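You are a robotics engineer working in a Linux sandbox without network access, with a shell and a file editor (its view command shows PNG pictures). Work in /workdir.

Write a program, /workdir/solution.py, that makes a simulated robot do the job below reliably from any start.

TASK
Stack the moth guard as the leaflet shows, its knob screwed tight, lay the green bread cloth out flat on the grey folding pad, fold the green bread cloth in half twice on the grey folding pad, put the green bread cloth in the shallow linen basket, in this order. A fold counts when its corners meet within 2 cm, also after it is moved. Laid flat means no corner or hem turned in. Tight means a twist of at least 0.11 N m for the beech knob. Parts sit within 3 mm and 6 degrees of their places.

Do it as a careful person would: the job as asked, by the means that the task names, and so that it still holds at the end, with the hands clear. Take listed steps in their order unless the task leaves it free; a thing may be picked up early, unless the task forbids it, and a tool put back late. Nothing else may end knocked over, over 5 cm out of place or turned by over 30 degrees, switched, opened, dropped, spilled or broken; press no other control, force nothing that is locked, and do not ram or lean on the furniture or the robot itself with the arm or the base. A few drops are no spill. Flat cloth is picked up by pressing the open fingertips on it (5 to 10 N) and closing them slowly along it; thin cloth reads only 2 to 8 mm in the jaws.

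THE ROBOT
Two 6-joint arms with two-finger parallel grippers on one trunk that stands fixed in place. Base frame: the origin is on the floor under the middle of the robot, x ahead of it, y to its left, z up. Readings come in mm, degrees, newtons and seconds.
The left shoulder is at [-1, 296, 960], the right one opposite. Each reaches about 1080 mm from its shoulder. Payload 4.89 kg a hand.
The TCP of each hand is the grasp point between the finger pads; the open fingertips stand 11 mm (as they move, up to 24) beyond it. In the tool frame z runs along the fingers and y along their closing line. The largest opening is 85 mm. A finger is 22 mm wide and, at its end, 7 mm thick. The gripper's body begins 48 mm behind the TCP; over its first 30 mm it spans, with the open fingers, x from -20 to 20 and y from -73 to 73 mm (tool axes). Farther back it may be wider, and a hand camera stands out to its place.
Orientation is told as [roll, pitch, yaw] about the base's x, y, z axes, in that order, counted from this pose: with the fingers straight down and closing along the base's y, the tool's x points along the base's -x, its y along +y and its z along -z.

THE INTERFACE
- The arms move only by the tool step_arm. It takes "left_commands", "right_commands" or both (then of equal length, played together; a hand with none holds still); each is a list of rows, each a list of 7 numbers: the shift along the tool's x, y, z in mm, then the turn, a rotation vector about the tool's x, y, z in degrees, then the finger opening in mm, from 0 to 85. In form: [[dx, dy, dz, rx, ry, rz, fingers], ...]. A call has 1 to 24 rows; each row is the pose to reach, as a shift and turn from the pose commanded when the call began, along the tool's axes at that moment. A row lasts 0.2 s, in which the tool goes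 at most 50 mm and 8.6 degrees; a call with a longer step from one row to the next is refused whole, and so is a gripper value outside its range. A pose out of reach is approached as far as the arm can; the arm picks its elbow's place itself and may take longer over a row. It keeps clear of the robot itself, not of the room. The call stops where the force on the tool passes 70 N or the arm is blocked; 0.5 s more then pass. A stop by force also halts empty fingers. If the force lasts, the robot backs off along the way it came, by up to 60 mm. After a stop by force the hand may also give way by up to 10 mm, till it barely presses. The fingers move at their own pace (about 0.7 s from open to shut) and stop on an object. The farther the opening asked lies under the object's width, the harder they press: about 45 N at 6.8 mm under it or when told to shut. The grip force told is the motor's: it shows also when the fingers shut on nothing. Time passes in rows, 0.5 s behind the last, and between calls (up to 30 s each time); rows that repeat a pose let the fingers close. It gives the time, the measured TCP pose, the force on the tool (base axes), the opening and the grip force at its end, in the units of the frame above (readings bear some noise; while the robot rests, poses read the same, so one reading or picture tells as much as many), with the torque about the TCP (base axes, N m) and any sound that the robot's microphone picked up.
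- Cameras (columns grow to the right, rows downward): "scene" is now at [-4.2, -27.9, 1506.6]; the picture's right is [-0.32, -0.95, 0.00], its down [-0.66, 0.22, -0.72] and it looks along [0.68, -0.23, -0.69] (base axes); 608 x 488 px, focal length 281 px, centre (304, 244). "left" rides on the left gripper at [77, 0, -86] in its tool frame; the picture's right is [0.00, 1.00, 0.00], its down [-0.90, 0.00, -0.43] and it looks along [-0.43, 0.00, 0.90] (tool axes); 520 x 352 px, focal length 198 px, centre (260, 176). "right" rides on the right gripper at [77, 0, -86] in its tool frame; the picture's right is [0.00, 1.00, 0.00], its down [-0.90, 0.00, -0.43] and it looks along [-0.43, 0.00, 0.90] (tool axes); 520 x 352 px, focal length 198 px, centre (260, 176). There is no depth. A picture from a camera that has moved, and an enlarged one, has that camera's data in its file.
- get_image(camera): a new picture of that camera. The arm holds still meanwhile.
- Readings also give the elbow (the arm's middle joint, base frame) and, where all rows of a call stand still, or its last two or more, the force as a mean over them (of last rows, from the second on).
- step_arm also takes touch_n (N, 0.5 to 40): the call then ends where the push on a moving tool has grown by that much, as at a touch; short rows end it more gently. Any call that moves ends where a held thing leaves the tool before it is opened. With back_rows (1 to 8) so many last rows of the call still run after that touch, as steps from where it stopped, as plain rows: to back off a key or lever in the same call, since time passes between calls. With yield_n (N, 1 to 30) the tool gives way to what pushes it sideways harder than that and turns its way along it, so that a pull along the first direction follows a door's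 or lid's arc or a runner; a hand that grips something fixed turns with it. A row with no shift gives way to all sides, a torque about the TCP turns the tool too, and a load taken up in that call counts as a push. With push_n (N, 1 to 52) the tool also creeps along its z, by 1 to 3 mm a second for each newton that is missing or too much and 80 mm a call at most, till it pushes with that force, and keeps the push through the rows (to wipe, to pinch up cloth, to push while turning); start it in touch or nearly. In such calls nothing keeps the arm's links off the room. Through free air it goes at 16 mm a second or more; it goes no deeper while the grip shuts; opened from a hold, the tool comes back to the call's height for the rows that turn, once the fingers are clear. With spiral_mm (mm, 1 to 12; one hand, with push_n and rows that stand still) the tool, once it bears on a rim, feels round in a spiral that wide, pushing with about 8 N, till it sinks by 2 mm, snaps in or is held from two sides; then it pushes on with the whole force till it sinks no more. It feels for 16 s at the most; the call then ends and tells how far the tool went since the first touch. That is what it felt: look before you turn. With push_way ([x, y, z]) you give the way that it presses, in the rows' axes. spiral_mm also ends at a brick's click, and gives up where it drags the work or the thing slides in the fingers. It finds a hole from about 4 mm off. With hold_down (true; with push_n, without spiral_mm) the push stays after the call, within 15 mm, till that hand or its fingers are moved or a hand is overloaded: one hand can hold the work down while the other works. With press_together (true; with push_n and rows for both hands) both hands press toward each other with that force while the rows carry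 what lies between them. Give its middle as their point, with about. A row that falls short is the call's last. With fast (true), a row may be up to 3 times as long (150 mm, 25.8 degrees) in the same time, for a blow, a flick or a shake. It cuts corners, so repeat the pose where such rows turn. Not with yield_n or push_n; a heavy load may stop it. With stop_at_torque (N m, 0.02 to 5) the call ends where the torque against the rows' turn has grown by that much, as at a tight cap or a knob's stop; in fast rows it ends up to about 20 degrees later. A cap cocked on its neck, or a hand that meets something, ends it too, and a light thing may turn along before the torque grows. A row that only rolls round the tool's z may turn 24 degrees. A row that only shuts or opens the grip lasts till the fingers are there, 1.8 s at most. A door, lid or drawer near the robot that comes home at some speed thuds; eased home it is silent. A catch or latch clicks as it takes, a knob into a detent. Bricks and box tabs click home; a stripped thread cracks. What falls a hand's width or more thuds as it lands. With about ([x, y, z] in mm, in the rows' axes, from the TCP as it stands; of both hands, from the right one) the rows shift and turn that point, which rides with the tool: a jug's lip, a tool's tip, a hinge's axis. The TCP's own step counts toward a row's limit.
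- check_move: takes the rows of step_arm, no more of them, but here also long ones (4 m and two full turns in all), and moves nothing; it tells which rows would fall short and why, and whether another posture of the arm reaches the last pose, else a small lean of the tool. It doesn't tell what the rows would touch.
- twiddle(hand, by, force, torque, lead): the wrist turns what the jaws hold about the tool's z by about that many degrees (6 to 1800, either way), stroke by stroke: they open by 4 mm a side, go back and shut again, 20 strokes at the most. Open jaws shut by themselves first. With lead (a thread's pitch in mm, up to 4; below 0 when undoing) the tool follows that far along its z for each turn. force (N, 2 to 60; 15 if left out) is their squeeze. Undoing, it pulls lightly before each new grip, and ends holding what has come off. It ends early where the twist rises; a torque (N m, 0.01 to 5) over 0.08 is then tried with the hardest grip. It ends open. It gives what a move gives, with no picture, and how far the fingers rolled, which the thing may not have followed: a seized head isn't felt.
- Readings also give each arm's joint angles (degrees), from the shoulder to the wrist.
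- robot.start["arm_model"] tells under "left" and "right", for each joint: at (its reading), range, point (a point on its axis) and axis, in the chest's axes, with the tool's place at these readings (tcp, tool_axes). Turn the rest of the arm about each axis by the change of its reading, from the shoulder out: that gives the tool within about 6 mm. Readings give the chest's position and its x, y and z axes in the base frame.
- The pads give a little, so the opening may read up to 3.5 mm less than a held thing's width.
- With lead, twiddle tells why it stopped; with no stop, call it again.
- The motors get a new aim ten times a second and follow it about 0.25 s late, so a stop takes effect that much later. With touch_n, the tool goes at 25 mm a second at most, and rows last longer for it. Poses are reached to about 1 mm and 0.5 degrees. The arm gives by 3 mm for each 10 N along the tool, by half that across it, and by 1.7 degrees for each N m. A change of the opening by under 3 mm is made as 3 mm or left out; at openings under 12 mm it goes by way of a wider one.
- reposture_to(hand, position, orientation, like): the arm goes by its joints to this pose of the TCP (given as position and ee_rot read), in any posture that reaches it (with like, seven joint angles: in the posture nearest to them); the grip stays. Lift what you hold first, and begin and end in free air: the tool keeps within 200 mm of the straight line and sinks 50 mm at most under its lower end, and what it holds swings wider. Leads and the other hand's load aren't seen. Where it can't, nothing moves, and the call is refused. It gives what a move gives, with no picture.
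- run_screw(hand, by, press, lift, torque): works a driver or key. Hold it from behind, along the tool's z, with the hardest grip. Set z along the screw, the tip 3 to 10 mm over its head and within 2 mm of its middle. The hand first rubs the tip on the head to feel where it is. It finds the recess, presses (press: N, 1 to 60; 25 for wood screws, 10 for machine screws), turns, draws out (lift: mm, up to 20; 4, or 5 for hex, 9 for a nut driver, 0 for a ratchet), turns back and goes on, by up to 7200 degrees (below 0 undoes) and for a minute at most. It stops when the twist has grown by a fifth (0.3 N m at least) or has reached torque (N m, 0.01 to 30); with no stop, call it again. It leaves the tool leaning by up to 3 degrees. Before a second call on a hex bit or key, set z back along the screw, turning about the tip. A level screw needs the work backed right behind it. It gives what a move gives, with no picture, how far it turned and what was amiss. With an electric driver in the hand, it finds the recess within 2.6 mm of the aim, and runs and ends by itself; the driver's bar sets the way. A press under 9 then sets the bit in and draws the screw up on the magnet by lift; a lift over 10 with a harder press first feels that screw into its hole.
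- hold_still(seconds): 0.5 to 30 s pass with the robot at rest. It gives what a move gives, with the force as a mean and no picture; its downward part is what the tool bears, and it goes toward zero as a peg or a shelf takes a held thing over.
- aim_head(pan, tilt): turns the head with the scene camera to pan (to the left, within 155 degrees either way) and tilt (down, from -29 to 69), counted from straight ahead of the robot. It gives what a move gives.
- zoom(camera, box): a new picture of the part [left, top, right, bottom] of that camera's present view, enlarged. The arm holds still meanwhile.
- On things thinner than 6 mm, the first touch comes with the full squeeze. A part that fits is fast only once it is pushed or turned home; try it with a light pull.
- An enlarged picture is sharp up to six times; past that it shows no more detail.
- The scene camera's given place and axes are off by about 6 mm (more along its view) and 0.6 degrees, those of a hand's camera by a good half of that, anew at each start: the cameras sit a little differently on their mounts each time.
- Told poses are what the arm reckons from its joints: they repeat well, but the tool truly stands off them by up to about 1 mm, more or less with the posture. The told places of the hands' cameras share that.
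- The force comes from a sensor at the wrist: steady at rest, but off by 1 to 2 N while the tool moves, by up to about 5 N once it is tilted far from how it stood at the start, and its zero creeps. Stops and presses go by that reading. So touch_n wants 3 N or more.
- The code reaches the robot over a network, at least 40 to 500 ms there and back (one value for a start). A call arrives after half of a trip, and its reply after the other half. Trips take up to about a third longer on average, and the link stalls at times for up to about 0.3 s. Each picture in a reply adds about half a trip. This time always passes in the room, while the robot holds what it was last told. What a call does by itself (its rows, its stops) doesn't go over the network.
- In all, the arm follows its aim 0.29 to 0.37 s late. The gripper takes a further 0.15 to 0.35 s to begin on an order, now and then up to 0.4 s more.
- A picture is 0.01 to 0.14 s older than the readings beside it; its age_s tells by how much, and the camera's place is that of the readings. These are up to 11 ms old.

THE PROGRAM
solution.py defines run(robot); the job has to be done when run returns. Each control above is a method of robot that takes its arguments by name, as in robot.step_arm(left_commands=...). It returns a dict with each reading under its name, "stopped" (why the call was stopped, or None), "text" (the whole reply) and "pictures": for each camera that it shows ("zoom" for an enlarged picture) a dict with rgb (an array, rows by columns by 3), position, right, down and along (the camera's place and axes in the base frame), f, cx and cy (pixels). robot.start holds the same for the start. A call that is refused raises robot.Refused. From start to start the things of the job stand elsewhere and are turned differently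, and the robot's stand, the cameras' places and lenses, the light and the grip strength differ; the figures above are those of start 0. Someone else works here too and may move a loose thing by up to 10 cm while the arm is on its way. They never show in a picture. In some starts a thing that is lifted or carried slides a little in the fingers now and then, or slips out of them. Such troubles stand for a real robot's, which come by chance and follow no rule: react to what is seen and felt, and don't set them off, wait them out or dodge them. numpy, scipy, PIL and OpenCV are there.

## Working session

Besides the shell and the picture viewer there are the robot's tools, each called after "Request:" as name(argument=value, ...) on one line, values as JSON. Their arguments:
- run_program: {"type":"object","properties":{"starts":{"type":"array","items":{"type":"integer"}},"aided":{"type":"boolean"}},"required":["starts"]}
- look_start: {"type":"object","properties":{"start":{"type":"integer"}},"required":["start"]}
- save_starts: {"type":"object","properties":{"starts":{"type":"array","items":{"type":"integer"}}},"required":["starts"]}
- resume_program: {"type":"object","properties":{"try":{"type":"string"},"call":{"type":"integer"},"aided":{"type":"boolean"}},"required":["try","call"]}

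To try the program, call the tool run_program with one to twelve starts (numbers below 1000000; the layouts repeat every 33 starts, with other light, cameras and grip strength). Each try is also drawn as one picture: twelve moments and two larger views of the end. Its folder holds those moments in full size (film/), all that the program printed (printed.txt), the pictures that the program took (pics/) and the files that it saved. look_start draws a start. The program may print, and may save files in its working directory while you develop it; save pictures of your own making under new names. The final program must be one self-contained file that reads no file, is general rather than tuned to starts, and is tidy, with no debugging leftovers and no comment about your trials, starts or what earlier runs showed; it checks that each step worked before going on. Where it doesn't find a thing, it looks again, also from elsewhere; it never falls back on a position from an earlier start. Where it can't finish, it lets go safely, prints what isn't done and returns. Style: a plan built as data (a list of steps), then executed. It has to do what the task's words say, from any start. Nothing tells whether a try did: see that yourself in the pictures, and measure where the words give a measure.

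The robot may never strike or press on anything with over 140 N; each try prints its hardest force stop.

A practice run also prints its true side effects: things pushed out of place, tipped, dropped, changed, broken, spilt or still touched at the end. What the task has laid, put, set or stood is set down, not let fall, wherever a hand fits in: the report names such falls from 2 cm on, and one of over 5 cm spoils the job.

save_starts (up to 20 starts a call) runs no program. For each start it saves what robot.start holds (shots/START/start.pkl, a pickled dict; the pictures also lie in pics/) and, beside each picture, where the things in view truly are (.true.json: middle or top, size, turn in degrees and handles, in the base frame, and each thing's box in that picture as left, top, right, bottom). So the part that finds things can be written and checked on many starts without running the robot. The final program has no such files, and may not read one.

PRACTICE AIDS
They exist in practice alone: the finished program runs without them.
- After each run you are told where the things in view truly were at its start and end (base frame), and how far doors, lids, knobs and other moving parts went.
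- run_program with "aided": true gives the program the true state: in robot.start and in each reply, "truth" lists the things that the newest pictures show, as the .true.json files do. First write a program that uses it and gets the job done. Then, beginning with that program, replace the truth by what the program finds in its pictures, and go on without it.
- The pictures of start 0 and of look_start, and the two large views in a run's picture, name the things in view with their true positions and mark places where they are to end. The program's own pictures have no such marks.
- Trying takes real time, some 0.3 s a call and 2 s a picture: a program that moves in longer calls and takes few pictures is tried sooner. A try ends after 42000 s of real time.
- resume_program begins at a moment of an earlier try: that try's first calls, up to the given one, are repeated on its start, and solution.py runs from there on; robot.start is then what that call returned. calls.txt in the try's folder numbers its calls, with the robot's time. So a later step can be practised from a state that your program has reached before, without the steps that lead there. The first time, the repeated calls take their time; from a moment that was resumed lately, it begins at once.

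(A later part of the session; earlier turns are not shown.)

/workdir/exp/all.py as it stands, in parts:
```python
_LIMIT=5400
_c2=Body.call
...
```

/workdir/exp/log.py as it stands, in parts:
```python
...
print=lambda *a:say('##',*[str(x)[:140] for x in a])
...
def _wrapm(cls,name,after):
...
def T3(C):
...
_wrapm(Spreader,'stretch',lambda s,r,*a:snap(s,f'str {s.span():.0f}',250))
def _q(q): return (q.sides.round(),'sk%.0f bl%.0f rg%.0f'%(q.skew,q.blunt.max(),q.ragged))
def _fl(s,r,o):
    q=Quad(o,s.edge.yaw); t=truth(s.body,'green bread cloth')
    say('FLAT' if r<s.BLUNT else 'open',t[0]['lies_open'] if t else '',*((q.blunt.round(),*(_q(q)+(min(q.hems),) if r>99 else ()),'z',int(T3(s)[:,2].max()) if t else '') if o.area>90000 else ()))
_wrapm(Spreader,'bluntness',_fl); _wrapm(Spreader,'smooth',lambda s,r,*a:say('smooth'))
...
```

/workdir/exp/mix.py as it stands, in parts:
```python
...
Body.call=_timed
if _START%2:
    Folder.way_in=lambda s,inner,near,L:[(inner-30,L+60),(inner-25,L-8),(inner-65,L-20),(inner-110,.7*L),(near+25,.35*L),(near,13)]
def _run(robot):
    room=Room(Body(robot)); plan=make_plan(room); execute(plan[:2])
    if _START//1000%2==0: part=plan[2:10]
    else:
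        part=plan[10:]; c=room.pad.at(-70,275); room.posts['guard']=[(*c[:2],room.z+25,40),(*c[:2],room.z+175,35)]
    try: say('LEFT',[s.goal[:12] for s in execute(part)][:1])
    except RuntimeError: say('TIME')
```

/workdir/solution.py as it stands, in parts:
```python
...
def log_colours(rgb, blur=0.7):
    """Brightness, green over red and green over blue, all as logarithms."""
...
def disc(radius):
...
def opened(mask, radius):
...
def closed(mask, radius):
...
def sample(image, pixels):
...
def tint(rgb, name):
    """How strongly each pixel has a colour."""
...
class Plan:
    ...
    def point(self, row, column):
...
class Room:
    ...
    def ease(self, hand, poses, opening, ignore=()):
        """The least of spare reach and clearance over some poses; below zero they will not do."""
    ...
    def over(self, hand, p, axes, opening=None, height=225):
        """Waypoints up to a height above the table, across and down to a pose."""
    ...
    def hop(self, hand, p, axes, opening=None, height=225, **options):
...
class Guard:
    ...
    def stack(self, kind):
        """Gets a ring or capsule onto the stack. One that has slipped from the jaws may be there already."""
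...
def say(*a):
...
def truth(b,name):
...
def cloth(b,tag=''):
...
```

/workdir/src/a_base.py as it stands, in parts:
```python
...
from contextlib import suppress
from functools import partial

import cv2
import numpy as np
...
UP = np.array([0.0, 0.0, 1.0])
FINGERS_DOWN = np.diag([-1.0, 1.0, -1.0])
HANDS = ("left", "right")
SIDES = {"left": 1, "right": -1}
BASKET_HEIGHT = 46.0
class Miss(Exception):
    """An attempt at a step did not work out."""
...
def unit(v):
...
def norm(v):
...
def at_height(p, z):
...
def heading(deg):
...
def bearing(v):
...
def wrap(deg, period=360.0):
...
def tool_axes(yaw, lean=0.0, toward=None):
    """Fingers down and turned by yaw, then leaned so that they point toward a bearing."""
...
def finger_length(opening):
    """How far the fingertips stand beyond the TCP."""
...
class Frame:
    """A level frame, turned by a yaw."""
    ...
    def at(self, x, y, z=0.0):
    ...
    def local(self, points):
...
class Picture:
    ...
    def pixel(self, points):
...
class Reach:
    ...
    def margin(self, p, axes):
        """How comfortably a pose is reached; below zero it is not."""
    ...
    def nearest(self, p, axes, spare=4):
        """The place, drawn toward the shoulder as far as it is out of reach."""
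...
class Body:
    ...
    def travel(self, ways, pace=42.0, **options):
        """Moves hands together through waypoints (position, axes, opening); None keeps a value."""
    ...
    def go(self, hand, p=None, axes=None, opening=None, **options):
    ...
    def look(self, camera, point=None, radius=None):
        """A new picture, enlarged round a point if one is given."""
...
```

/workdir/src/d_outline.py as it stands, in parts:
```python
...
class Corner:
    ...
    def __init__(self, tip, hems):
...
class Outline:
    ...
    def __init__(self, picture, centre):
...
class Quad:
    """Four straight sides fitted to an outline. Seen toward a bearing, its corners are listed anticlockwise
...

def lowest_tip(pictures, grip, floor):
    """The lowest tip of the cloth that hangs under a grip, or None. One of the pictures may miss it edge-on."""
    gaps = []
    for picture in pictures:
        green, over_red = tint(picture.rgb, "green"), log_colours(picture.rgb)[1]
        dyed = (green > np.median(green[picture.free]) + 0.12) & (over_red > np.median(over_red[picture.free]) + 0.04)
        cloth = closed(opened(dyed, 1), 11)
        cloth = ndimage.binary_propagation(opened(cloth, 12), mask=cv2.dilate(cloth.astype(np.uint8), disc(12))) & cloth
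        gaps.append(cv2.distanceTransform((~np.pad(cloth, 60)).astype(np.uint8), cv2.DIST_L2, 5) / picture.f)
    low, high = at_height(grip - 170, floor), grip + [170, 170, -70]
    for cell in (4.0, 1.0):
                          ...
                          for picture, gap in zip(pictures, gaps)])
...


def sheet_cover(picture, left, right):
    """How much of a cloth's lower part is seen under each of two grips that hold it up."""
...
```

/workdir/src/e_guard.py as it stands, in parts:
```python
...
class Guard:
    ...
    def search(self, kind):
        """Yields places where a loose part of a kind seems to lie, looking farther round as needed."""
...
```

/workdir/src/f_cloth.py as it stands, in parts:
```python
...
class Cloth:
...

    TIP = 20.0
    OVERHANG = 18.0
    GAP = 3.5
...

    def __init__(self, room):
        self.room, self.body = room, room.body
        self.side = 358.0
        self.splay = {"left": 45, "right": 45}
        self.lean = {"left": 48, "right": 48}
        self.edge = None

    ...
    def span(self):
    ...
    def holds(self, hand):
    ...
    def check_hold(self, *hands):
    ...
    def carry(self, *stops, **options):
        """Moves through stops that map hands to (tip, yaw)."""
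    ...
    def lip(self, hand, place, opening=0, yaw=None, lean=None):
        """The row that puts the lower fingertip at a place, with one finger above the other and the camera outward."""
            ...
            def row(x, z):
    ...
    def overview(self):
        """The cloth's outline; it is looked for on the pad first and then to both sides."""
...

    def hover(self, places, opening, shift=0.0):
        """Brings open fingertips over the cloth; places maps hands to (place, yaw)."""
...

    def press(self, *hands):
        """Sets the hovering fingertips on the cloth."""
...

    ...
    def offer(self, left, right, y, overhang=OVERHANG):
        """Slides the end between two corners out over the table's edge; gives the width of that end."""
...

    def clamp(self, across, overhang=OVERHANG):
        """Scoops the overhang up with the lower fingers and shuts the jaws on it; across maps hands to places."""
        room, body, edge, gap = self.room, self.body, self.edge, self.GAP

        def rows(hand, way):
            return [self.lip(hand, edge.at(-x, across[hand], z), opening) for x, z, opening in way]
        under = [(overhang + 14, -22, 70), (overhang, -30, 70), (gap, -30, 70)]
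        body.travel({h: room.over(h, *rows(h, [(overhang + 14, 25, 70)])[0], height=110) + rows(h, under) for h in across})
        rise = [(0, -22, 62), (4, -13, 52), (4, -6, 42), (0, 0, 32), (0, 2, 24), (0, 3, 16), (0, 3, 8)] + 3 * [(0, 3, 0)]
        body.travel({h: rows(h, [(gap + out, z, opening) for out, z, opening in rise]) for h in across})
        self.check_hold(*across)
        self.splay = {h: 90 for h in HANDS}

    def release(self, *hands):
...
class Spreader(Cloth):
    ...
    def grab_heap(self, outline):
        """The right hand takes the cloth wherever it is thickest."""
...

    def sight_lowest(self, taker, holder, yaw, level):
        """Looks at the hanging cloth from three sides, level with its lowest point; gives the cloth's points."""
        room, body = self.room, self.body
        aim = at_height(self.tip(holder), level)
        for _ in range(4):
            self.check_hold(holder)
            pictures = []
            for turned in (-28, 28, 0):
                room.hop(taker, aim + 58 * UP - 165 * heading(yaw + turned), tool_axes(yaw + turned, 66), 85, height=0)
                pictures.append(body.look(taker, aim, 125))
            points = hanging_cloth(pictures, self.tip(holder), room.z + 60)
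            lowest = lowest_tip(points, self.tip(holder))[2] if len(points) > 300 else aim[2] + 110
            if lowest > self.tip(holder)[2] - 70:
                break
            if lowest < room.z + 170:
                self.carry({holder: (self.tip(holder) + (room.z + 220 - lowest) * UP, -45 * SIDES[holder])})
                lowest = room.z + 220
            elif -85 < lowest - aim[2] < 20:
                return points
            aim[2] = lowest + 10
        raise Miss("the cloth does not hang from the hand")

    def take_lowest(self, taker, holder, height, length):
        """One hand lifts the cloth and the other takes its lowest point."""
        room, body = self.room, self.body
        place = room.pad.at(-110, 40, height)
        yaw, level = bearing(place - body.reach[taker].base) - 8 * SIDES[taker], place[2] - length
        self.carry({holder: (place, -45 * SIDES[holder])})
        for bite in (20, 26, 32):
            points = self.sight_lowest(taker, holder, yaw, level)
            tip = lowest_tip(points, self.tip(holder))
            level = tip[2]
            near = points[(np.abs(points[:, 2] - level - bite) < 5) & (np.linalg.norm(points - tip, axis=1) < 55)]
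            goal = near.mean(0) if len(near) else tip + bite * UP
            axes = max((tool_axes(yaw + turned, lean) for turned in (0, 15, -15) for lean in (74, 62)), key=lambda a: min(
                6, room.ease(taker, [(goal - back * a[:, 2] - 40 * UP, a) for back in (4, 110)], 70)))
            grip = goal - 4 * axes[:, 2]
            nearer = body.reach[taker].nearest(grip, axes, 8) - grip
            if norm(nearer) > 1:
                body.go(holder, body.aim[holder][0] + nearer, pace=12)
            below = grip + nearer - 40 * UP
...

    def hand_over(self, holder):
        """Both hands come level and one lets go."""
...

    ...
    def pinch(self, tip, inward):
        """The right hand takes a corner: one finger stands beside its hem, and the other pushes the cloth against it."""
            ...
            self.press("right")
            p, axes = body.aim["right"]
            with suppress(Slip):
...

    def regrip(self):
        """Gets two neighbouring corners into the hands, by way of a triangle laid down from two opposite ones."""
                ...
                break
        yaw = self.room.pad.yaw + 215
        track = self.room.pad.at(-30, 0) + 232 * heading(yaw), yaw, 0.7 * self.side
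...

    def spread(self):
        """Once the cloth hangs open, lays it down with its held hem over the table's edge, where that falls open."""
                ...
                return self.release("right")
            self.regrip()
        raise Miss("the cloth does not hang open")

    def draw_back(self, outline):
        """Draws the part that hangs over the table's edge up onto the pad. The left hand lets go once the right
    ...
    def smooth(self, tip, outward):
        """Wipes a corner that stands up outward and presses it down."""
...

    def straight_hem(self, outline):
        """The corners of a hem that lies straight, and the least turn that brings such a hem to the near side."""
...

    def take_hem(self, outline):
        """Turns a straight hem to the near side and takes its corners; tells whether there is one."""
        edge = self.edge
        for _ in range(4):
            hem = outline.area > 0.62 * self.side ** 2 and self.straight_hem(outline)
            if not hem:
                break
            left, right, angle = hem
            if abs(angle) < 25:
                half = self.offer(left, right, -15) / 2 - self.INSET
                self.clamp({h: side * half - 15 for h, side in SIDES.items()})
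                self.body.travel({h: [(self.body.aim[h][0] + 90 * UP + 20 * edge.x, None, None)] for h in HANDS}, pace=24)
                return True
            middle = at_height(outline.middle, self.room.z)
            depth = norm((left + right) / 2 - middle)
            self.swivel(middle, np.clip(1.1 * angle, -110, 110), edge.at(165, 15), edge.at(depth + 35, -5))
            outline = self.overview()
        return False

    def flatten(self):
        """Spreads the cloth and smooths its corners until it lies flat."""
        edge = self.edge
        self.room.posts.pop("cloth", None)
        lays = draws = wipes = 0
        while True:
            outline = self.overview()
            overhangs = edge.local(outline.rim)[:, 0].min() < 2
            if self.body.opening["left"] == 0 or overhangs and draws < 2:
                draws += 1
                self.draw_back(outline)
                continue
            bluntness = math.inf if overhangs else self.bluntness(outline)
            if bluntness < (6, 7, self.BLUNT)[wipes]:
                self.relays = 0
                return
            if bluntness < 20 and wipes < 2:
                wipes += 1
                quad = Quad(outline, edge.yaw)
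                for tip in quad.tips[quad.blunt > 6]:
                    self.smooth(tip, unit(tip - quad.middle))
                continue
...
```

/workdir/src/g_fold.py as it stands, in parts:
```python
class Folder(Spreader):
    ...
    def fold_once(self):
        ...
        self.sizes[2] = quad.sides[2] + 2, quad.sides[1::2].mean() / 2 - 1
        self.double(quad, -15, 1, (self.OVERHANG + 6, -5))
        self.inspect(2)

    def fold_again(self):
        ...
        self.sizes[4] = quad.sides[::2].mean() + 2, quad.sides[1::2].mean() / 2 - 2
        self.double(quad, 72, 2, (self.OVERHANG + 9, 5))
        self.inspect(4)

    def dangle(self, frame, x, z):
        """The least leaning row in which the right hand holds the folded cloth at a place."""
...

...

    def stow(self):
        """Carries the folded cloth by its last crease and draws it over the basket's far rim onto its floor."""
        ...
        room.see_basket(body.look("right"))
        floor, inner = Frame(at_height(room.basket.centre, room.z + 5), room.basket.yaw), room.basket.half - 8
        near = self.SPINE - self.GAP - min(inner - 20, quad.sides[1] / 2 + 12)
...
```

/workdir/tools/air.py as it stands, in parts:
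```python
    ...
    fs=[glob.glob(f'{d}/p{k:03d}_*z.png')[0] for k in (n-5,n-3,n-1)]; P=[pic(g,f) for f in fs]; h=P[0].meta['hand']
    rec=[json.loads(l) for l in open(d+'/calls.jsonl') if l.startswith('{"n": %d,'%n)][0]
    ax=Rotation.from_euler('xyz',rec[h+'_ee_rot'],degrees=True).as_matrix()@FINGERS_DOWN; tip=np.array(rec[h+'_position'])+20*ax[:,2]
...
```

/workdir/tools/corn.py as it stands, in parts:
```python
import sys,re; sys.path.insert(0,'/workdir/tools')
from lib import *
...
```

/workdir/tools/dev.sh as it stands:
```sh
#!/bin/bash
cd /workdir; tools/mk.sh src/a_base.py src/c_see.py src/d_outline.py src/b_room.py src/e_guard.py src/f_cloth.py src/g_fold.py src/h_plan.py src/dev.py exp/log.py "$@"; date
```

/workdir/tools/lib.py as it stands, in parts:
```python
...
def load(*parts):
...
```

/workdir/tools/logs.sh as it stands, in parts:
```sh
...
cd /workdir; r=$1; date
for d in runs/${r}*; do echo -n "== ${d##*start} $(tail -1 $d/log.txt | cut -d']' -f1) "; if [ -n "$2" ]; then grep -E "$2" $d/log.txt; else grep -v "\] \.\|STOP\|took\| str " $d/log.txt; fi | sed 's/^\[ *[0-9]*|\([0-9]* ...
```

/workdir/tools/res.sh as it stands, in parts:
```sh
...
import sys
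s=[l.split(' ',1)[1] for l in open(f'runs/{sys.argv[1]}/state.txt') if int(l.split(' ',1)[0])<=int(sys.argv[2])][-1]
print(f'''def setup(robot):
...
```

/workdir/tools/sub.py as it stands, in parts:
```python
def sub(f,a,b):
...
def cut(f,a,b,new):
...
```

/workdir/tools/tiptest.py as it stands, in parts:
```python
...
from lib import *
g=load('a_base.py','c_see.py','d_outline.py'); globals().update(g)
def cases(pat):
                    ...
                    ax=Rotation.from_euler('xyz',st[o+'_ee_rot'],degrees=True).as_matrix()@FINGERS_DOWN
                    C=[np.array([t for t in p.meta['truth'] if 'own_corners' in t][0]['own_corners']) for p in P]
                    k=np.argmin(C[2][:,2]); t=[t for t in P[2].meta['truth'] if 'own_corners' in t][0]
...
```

View /workdir/view/a.png

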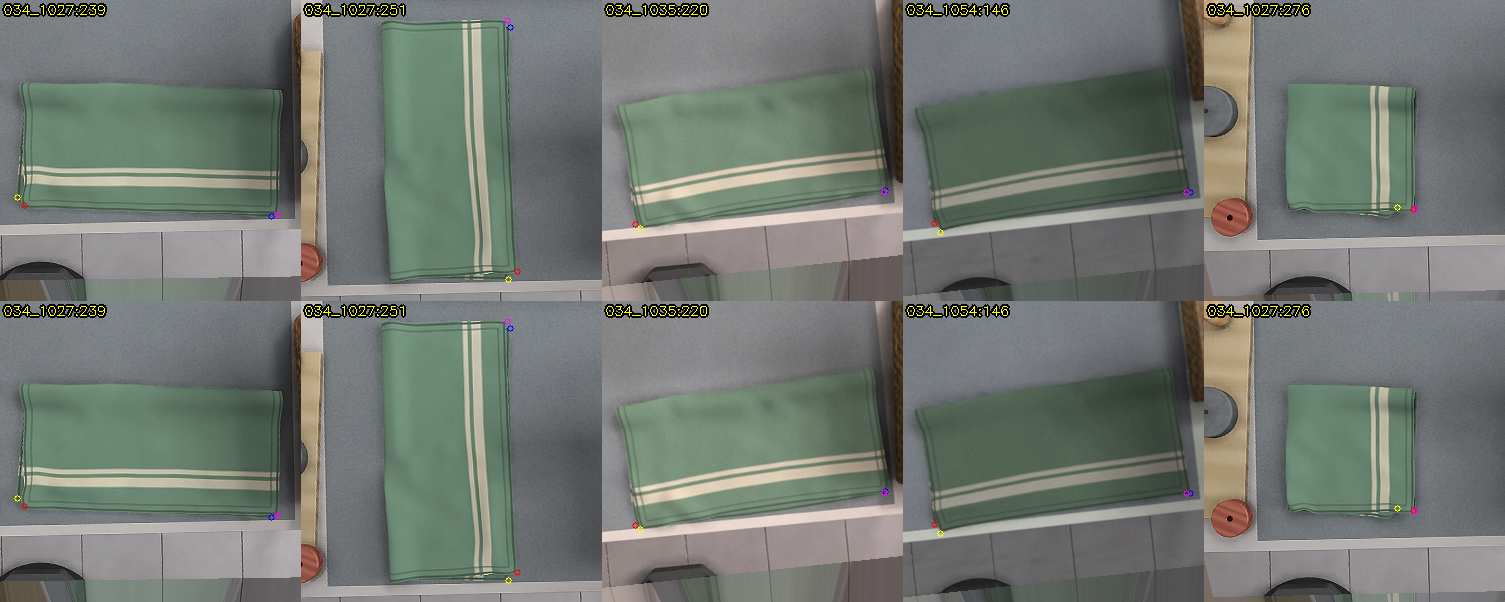

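```bash
cd /workdir && cat > tools/trace.py <<'E'
import sys,re; sys.path.insert(0,'tools')
from lib import *
g=load('a_base.py'); globals().update(g)
# trace.py run:lo-hi ... corners and hand tips in the edge frame
for a in sys.argv[1:]:
    r,w=a.split(':'); d='runs/'+r.replace('_','_start'); ns=[n for x in w.split(',') for n in range(int(x.split('-')[0]),int(x.split('-')[-1])+1)]
    l=open(d+'/state.txt').readlines()[-1]; m=re.search(r"'edge':_fr\(np.array\((\[.*?\])\),([-\d.e]+)",l); E=Frame(np.array(eval(m[1])),float(m[2])); print(a,re.search(r"'lean':(\{.*?\})",l)[1])
    f=lambda p:','.join(f'{v:.0f}' for v in (*E.local(p),p[2]-E.centre[2]))
    for l in open(d+'/calls.jsonl'):
        r=json.loads(l)
        if r['n'] in ns:
            t=[t for t in r.get('truth') or [] if 'own_corners' in t]; o=[]
            for h in HANDS:
                ax=Rotation.from_euler('xyz',r[h+'_ee_rot'],degrees=True).as_matrix()@FINGERS_DOWN if h+'_ee_rot' in r else None
                if ax is not None: o.append(f"{h[0].upper()} {f(np.array(r[h+'_position'])+24*ax[:,2])} w{r[h+'_grip_width']:.1f}")
            print(r['n'],*o,'|',*([f(np.array(c)) for c in t[0]['own_corners']] if t else []))
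E
python3 tools/trace.py 034_1054:127-131,137,140-141 034_1027:220,222,224,230,233-234,257-267,270-271 034_1035:201,203,205,211,214-215
```

```text
034_1054:127-131,137,140-141 {'left':48,'right':48}
127 L 44,109,34 w60.3 R 41,-142,35 w60.3 | 348,165,1 -17,163,-2 -13,-194,-11 348,-201,1
128 L 25,150,-13 w70.5 R 26,-180,-11 w70.5 | 348,165,1 -17,163,-2 -13,-194,-11 348,-201,1
129 L -4,150,4 w2.1 R -4,-180,2 w1.6 | 346,164,1 -17,162,16 -18,-192,15 345,-201,1
130 L 10,150,51 w2.1 R 9,-180,49 w1.6 | 346,164,1 -3,163,63 -5,-191,62 345,-201,1
131 L 10,157,51 w2.1 R 10,-187,48 w1.6 | 344,163,1 -3,170,63 -5,-199,61 343,-200,1
137 L 55,147,58 w2.1 R 60,-195,58 w1.6 | 21,162,1 41,159,71 47,-207,71 25,-202,1
140 L 41,147,11 w2.1 R 46,-196,12 w1.6 | 21,162,4 26,159,24 32,-208,25 25,-202,1
141 L -16,147,72 w29.9 R -11,-196,71 w29.6 | 21,162,4 8,154,3 25,-208,3 25,-203,1
034_1027:220,222,224,230,233-234,257-267,270-271 {'left':48,'right':45}
220 L 42,110,33 w60.5 R 40,-142,35 w59.8 | -15,158,-7 344,153,16 346,-203,1 -19,-191,3
222 L -3,148,1 w2.0 R -4,-178,2 w1.7 | -17,157,15 337,155,16 344,-201,1 -18,-190,15
224 L 10,157,48 w1.7 R 10,-187,48 w1.7 | -4,165,61 337,155,16 343,-200,1 -5,-199,61
230 L 77,156,56 w1.7 R 55,-186,56 w1.7 | 63,166,69 44,173,1 19,-188,1 41,-197,70
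233 L 64,158,8 w1.7 R 38,-184,9 w1.7 | 51,167,22 52,175,1 17,-188,1 23,-194,22
234 L 8,157,69 w29.6 R -17,-185,69 w29.6 | 41,165,4 52,175,1 18,-188,1 21,-196,3
257 L -21,275,129 w70.4 R 19,31,86 w70.4 | -11,-24,-0 -5,-7,-16 340,-32,1 348,-28,3
258 L 27,155,-9 w70.4 R 27,-10,-13 w70.4 | -11,-24,-0 -5,-7,-16 340,-32,1 348,-28,3
259 L -2,154,9 w2.7 R -3,-10,6 w2.7 | -17,-23,20 -8,6,9 331,-22,1 340,-18,3
260 L 9,155,44 w2.7 R 9,-11,49 w2.4 | -5,-24,63 4,5,53 331,-22,1 340,-18,3
261 L 10,157,46 w2.7 R 10,-13,49 w2.4 | -4,-26,63 5,3,52 331,-22,1 340,-18,3
262 L -40,156,266 w2.7 R -39,-12,266 w2.4 | -53,-24,280 -44,4,269 -46,-18,-70 -44,-6,-74
263 L 223,158,207 w2.7 R 224,-11,206 w2.4 | 210,-25,220 219,4,209 54,-11,3 54,-11,1
264 L 107,157,73 w2.7 R 107,-12,73 w2.4 | 93,-26,87 102,3,76 55,-12,3 55,-11,1
265 | 93,-26,87 102,3,76 55,-12,3 55,-11,1
266 | 93,-26,87 102,3,76 55,-12,3 55,-11,1
267 L 96,169,58 w2.7 R 91,0,58 w2.4 | 77,-12,72 86,16,61 55,-12,3 55,-11,1
270 L 82,169,13 w2.7 R 76,0,12 w2.4 | 62,-12,27 71,17,16 55,-11,4 55,-11,1
271 L 25,169,73 w29.6 R 20,1,71 w30.3 | 54,-9,22 58,15,4 55,-11,3 55,-11,1
034_1035:201,203,205,211,214-215 {'left':48,'right':48}
201 L 45,101,36 w60.5 R 44,-137,36 w60.5 | 344,166,1 -17,154,-5 -11,-182,-11 344,-193,1
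203 L -5,144,2 w1.4 R -4,-174,2 w2.2 | 342,165,1 -18,154,13 -17,-181,14 338,-196,1
205 L 10,153,49 w1.4 R 10,-183,49 w2.2 | 341,164,1 -4,164,60 -3,-190,61 338,-196,1
211 L 53,138,57 w1.4 R 64,-195,57 w2.2 | 19,153,4 39,149,68 51,-202,69 33,-205,3
214 L 39,137,9 w1.4 R 51,-197,9 w2.2 | 21,154,5 26,148,21 38,-204,21 32,-204,3
215 L -17,138,69 w29.5 R -6,-197,70 w29.9 | 20,154,1 14,149,1 34,-206,2 32,-205,1
```

```bash
cd /workdir && for s in 1027 1035; do echo "== $s"; grep -E "took| str |cover|open|FLAT|hem|smooth|##" runs/034_start$s/log.txt | sed 's/^\[ *[0-9]*|\([0-9]*\)|[0-9]*s\]/\1/; s/Could not [^:]*://' | cut -c1-40 | paste -sd'|'; done; python3 - <<'E'
import glob,json,re,numpy as np
# shift of the held corners at the release of fold 1
for d in sorted(glob.glob('runs/033*')):
    R=[json.loads(l) for l in open(d+'/calls.jsonl')]
    for a,b in zip(R,R[1:]):
        if a['name']==b['name']=='step_arm' and 28<b['left_grip_width']<32 and 28<b['right_grip_width']<32 and a['left_grip_width']<6 and a['right_grip_width']<6:
            A,B=[np.array([t for t in r['truth'] if 'own_corners' in t][0]['own_corners']) for r in (a,b)]
            L,Rr=np.array(a['left_position']),np.array(a['right_position']); y=(L-Rr)[:2]; w=np.linalg.norm(y); y/=w; x=np.array([y[1],-y[0]])
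            top=np.argsort(A[:,2])[2:]; top=top[np.argsort(-A[top,:2]@y)]
            print(d[-3:],b['n'],'span %.0f'%w,[((B-A)[k,:2]@np.c_[x,y]).round().tolist() for k in top])
E
```

```text
== 1027
38 open 0.21|38 hem False|56 took 174 l1/22 r2/118|67 took 372 l1/22 r3/28|78 took 409 l1/23 r3/29|80 str 496 l1/23 r3/30|92 str 346 l1/22 r0/18|93 cover 0.7|128 hem False|140 took 219 l3/32 r2/58|151 took 393 l0/34 r2/37|162 took 417 l0/47 r2/36|164 str 505 l0/46 r2/38|181 str 287 l0/46 r3/29|182 cover 0.9|201 FLAT 0.98 [5,2,5,8] z 15|204 smooth|208 FLAT 0.98 [5,2,5,3] z 15|212 FLAT 0.98 [5,2,5,3] z 15
== 1035
36 open 0.20|36 hem False|54 took 175 l1/28 r3/51|71 took 306 l1/29 r2/91|88 took 314 l0/39 r3/38|105 took 290 l0/39 r3/77|122 took 315 l1/44 r3/56|139 took 367 l1/44 r3/25|156 took 355 l1/23 r3/26|158 str 466 l1/23 r3/27|170 str 293 l1/23 r2/13|171 cover 1.0|190 FLAT 0.96 [3,4,3,4] z 1|194 FLAT 0.96 [3,4,3,5] z 1
420 130 span 343 [[-6.0, -3.0], [-7.0, 2.0]]
420 167 span 170 [[-9.0, -0.0], [-8.0, -0.0]]
421 168 span 344 [[-11.0, -2.0], [-5.0, 2.0]]
421 221 span 174 [[-7.0, -8.0], [-4.0, -1.0]]
422 146 span 344 [[-7.0, 1.0], [-10.0, 1.0]]
424 331 span 337 [[-7.0, 0.0], [-5.0, -1.0]]
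424 368 span 169 [[-6.0, -5.0], [-7.0, -3.0]]
425 137 span 340 [[-8.0, -2.0], [-7.0, 1.0]]
425 190 span 160 [[-7.0, -4.0], [-6.0, -3.0]]
427 136 span 339 [[-10.0, -1.0], [-11.0, 2.0]]
427 189 span 178 [[-10.0, -6.0], [-9.0, -1.0]]
429 359 span 346 [[-11.0, -7.0], [-13.0, -2.0]]
430 339 span 343 [[-11.0, -1.0], [-12.0, 0.0]]
431 149 span 342 [[-8.0, 2.0], [-29.0, -4.0]]
```

```bash
cd /workdir && grep -h "see_basket" runs/034_start10{27,35,54}/log.txt | cut -c1-90 | tail -8
python3 - <<'E'
import sys; sys.path.insert(0,'/workdir/tools')
from sub import *
cut('src/d_outline.py','def lowest_tip','def sheet_cover','''def silhouette(picture):
    """The pixels that show the hanging cloth."""
    green, over_red = tint(picture.rgb, "green"), log_colours(picture.rgb)[1]
    plain, full = np.percentile(green[picture.free], (50, 96))
    dyed = (green > plain + max(0.11, 0.42 * (full - plain))) & (over_red > np.median(over_red[picture.free]) + 0.04)
    dyed = opened(dyed & picture.free, 1)
    linked = cv2.dilate(dyed.astype(np.uint8), disc(12))
    return closed(dyed & ndimage.binary_propagation(opened(closed(dyed, 3), 12), mask=linked), 11)


def lowest_tip(pictures, grip, floor):
    """The lowest tip of the cloth that hangs under a grip, or None. One of the pictures may miss it edge-on."""
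    gaps = [cv2.distanceTransform((~np.pad(silhouette(p), 200)).astype(np.uint8), cv2.DIST_L2, 5) / p.f for p in pictures]
    upward = UP + 0.15 * unit(at_height(grip - pictures[-1].position, 0))
    low, high = at_height(grip - 150, floor), grip + [150, 150, -70]
    for cell in (4.0, 1.0):
        points = np.stack(np.meshgrid(*(np.arange(a, b, cell) for a, b in zip(low, high))), -1).reshape(-1, 3)
        apart = np.sort([sample(gap, picture.pixel(points) + 200) * np.linalg.norm(points - picture.position, axis=1)
                         for picture, gap in zip(pictures, gaps)], axis=0)
        astray = np.maximum(0, apart[1] - cell) + np.maximum(0, apart[2] - 28)
        best = np.argmin(points @ upward + 0.7 * apart.sum(0) + 3 * astray)
        low, high = points[best] - 14, points[best] + 14
    return points[best] if astray[best] < 10 else None


''')
cut('src/f_cloth.py','    def sight_lowest','    def hand_over','''    def sight_lowest(self, taker, holder, yaw, level):
        """The lowest tip of the hanging cloth, seen from three sides and from so high that the table is behind it."""
        room, body = self.room, self.body
        aim = at_height(self.tip(holder), level)
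        for _ in range(4):
            self.check_hold(holder)
            pictures = []
            for turned in (-33, 33, 0):
                room.hop(taker, aim + 95 * UP - 175 * heading(yaw + turned), tool_axes(yaw + turned, 52), 85, height=0)
                pictures.append(body.look(taker, aim, 135))
            tip = lowest_tip(pictures, self.tip(holder), room.z + 60)
            lowest = aim[2] + 110 if tip is None else tip[2]
            if lowest > self.tip(holder)[2] - 80:
                break
            if lowest < room.z + 165:
                self.carry({holder: (self.tip(holder) + (room.z + 220 - lowest) * UP, -45 * SIDES[holder])})
                lowest = room.z + 220
            elif -75 < lowest - aim[2] < 25:
                return tip
            aim[2] = lowest + 15
        raise Miss("the cloth does not hang from the hand")

    def take_lowest(self, taker, holder, height, length):
        """One hand lifts the cloth and the other takes its lowest point."""
        room, body = self.room, self.body
        place = room.pad.at(-110, 40, height)
        yaw, level = bearing(place - body.reach[taker].base) - 8 * SIDES[taker], place[2] - length
        self.carry({holder: (place, -45 * SIDES[holder])})
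        for bite, depth in ((14, 9), (22, 4), (30, 0)):
            tip = self.sight_lowest(taker, holder, yaw, level)
            goal, level = tip + bite * UP, tip[2] + 15
            axes = max((tool_axes(yaw + turned, lean) for turned in (0, 15, -15) for lean in (74, 62)), key=lambda a: min(
                6, room.ease(taker, [(goal - back * a[:, 2] - 34 * UP, a) for back in (4, 110)], 70)))
            grip = goal - depth * axes[:, 2]
            nearer = body.reach[taker].nearest(grip, axes, 8) - grip
            if norm(nearer) > 1:
                body.go(holder, body.aim[holder][0] + nearer, pace=12)
            below = grip + nearer - 34 * UP
            body.travel({taker: [(below - 100 * axes[:, 2], axes, 70), (below, None, None),
                                 (below + 34 * UP, None, None), (None, None, None), (None, None, 0)]}, pace=30)
            if self.holds(taker):
                self.splay[taker] = 70
                return
            body.travel({taker: [(None, None, 70), (below, None, None), (below - 100 * axes[:, 2], None, None)]})
        raise Miss("the lowest corner of the cloth eludes the jaws")

''')
cut('src/f_cloth.py','    def regrip','        yaw = self.room.pad.yaw + 215','''    def take_diagonal(self):
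        """The hands take the lowest point in turn until they hold opposite corners."""
        for _ in range(3):
            for taker, holder in (HANDS[::-1], HANDS):
                self.hand_over(taker)
                self.take_lowest(taker, holder, 660, 410)
            if self.span() > 1.05 * self.side:
                return

    def pick_up(self, outline):
        """Gets opposite corners into the hands. Of the corners that lie open, it begins with the one across from
        the worst; if there is none, it begins anywhere."""
        quad = Quad(outline, self.edge.yaw)
        worst = quad.corners[np.argmax(quad.blunt), :2]
        corners = [corner for corner in outline.corners if self.edge.local(corner.tip)[0] > 12 and min(corner.length.values()) > 80
                   and self.setting("right", corner.tip, bearing(corner.inward) + 45, 40)[1] > 0]
        if corners:
            corner = max(corners, key=lambda c: norm(c.tip - worst))
            self.pinch(at_height(corner.tip, self.room.z), bearing(corner.inward))
            self.body.go("right", at_height(outline.middle, self.room.z + 330) - 90 * self.edge.x, tool_axes(45))
            self.take_lowest("left", "right", 660, 410)
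        else:
            self.grab_heap(outline)
            self.take_lowest("left", "right", 520, 200)
        if self.span() < 1.05 * self.side:
            self.take_diagonal()

    def take_neighbours(self):
        """Gets two neighbouring corners into the hands, by way of a triangle laid down from two opposite ones."""
''')
sub('src/f_cloth.py','''            self.regrip()
        raise Miss("the cloth does not hang open")''','''            self.take_diagonal()
            self.take_neighbours()
        raise Miss("the cloth does not hang open")''')
cut('src/f_cloth.py','    def hover','    def press','''    def setting(self, hand, place, yaw, opening, shift=0.0):
        """The least leaning pose that sets the fingertips on the table and can slide them, and how easy it is."""
        options = []
        for lean in sorted(range(-40, 41, 8), key=abs):
            axes = tool_axes(yaw, lean)
            p = at_height(place, self.room.z) - axes @ [11 * np.sign(lean), 0, finger_length(opening)]
            options.append(((p, axes), min(4, self.room.ease(hand, [(p, axes), (p + shift, axes)], opening))))
        return max(options, key=lambda option: option[1])

    def hover(self, places, opening, shift=0.0):
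        """Brings open fingertips over the cloth; places maps hands to (place, yaw)."""
        poses = {hand: self.setting(hand, *places[hand], opening, shift)[0] for hand in places}
        self.body.travel({hand: self.room.over(hand, p + 24 * UP, axes, opening) for hand, (p, axes) in poses.items()})

''')
cut('src/f_cloth.py','    def straight_hem',None,'''    def take_hem(self, outline):
        """Takes the corners of the near hem; tells whether that lies straight enough for it."""
        edge = self.edge
        for left, right in permutations([at_height(corner.tip, self.room.z) for corner in outline.corners], 2):
            if (abs(norm(left - right) / self.side - 1) < 0.06 and abs(wrap(bearing(left - right) - 90 - edge.yaw)) < 25
                    and edge.local(left)[0] < edge.local(outline.middle)[0] - 70):
                half = self.offer(left, right, -15) / 2 - self.INSET
                self.clamp({h: side * half - 15 for h, side in SIDES.items()})
                self.body.travel({h: [(self.body.aim[h][0] + 90 * UP + 20 * edge.x, None, None)] for h in HANDS}, pace=24)
                return True
        return False

    def flatten(self):
        """Spreads the cloth until it lies flat. A corner that stands up is smoothed. For one that is turned in,
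        the cloth is first laid anew, since pressing would set the crease."""
        edge = self.edge
        self.room.posts.pop("cloth", None)
        lays = relays = draws = wipes = 0
        while True:
            outline = self.overview()
            overhangs = edge.local(outline.rim)[:, 0].min() < 2
            if self.body.opening["left"] == 0 or overhangs and draws < 2:
                draws += 1
                self.draw_back(outline)
                continue
            bluntness = math.inf if overhangs else self.bluntness(outline)
            if bluntness < (6, 7, self.BLUNT)[wipes]:
                return
            if bluntness < (20 if relays else 11.5, 11.5, 0)[wipes]:
                wipes += 1
                quad = Quad(outline, edge.yaw)
                for tip in quad.tips[quad.blunt > 6]:
                    self.smooth(tip, unit(tip - quad.middle))
                continue
            if lays == 4:
                raise Miss("the cloth does not come to lie flat")
            relays += 1
            if relays > 1 or not self.take_hem(outline):
                relays = 0
                self.pick_up(outline)
                self.take_neighbours()
            self.spread()
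            lays, draws, wipes = lays + 1, 0, 0
''')
sub('src/f_cloth.py','''    def __init__(self, room):
        super().__init__(room)
        self.relays = 0

''','')
sub('src/a_base.py','from functools import partial\n','from functools import partial\nfrom itertools import permutations\n')
sub('src/f_cloth.py','OVERHANG = 18.0','OVERHANG = 16.0')
cut('src/f_cloth.py','    def clamp','        self.check_hold(*across)','''    def clamp(self, across, overhang=OVERHANG):
        """Scoops the overhang up with the lower fingers, outward against a corner that droops, and shuts the jaws on it;
        across maps hands to places."""
        room, body, edge, gap = self.room, self.body, self.edge, self.GAP

        def rows(hand, way):
            return [self.lip(hand, edge.at(-x, across[hand] + y * SIDES[hand], z), opening) for x, y, z, opening in way]
        under = [(overhang + 16, -9, 25, 70), (overhang + 16, -9, -22, 70), (overhang, -9, -30, 70), (gap, -9, -30, 70)]
        body.travel({h: room.over(h, *rows(h, under)[0], height=110) + rows(h, under[1:]) for h in across})
        rise = [(gap, -8, -23, 62), (gap + 2, -3, -18, 56), (gap + 4, 3, -14, 50), (gap + 4, 5, -8, 42), (gap + 1, 3, -2, 34),
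                (gap, 0, 2, 26), (2, 0, 3, 17), (1, 0, 3, 8)] + 3 * [(1, 0, 3, 0)]
        body.travel({h: rows(h, rise) for h in across})
''')
sub('src/g_fold.py','(self.OVERHANG + 6, -5)','(self.OVERHANG + 12, -4)')
sub('src/g_fold.py','(self.OVERHANG + 9, 5)','(self.OVERHANG + 12, 4)')
cut('src/g_fold.py','    def dangle','    def stow','''    def dangle(self, frame, x, z, least=15):
        """The least leaning row in which the right hand holds the folded cloth at a place."""
        rows = [self.lip("right", frame.at(x, 0, z), 0, frame.yaw, lean) for lean in range(least, 66, 5)]
        return max(rows, key=lambda row: min(8, self.body.reach["right"].margin(*row[:2])))

    def swing_in(self, floor, length):
        """Swings the hanging cloth level about the basket's far rim, so that its layers slide back into line,
        draws it off the rim and sets it on the floor."""
        body, rim, height, radius = self.body, self.room.basket.half - 4, BASKET_HEIGHT - 4, length - 38
        way = [(rim + 46, length + 70), (rim + 46, height + radius)]
        for angle, lean in ((80, 15), (55, 15), (30, 42), (8, 42)):
            way.append((rim - radius * heading(angle)[0], height + radius * heading(angle)[1], lean))
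        for stop in way:
            body.travel({"right": [self.dangle(floor, *stop)]}, pace=20)
        body.travel({"right": [self.dangle(floor, rim - length - 12, 55, 36)]}, pace=6)
        body.travel({"right": [self.dangle(floor, max(50 - rim, -length / 2), 12, 18)]}, pace=20)
        self.check_hold("right")

''')
cut('src/g_fold.py','        floor, inner = Frame','        p, axes = body.aim["right"]','''        floor = Frame(at_height(room.basket.centre, room.z + 5), room.basket.yaw)
        self.swing_in(floor, length)
''')
cut('exp/mix.py','if _START%2:','def _run','')
sub('exp/log.py',"def _q(q)","""def _lo(s,r,*a):
    c=np.array(truth(s.body,'green bread cloth')[0]['own_corners']); say('.tip',(r-c[np.argmin(c[:,2])]).round())
_wrapm(Spreader,'sight_lowest',_lo)
def _q(q)""")
sub('exp/log.py',"'z',int(T3(s)[:,2].max()) if t else '')","'z',T3(s)[[np.argmin(np.linalg.norm(T3(s)[:,:2]-s.edge.local(c),axis=1)) for c in q.corners],2].round() if t else '')")
E
python3 - <<'E'
import sys; sys.path.insert(0,'/workdir/tools')
from lib import *
g=load('a_base.py'); print([np.sign(g['tool_axes'](20,l)[2,0].round(3)) for l in (-8,0,8)])
E
python3 tools/tiptest.py '03[234]' 9999; sed -i 's/_LIMIT=5400/_LIMIT=6000/' exp/all.py; tools/dev.sh exp/all.py; python3 -m pyflakes solution.py 2>/dev/null | head
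```

```text
[  36|20|25s] .see_basket True [801.3,-565.6,788.9] 1.00 141.00 0.52
[2433|259|486s] .see_basket True [804.5,-565.3,788.9] 2.00 138.00 0.55
[2555|282|536s] .see_basket True [804.7,-565.1,788.9] 2.00 138.00 0.53
[2596|287|549s] .see_basket True [804.8,-561.9,788.9] 1.00 138.00 0.61
[  38|20|27s] .see_basket True [942.9,-549.2,778.4] 7.00 123.00 0.48
[1655|185|359s] .see_basket True [952.4,-550.9,778.4] 7.00 120.00 0.63
[1794|208|409s] .see_basket True [952.9,-553.7,778.4] 7.00 120.00 0.49
[1854|213|423s] .see_basket True [952.8,-550.5,778.4] 7.00 120.00 0.58
[np.float64(1.0), np.float64(0.0), np.float64(-1.0)]
154 [[-39.8 -37.   -8.4]
 [ -2.7  -2.    0. ]
 [ -0.4  -0.1   1. ]
 [  1.7   1.8   3. ]
 [  5.4   4.2   5. ]]
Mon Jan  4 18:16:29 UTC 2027
```

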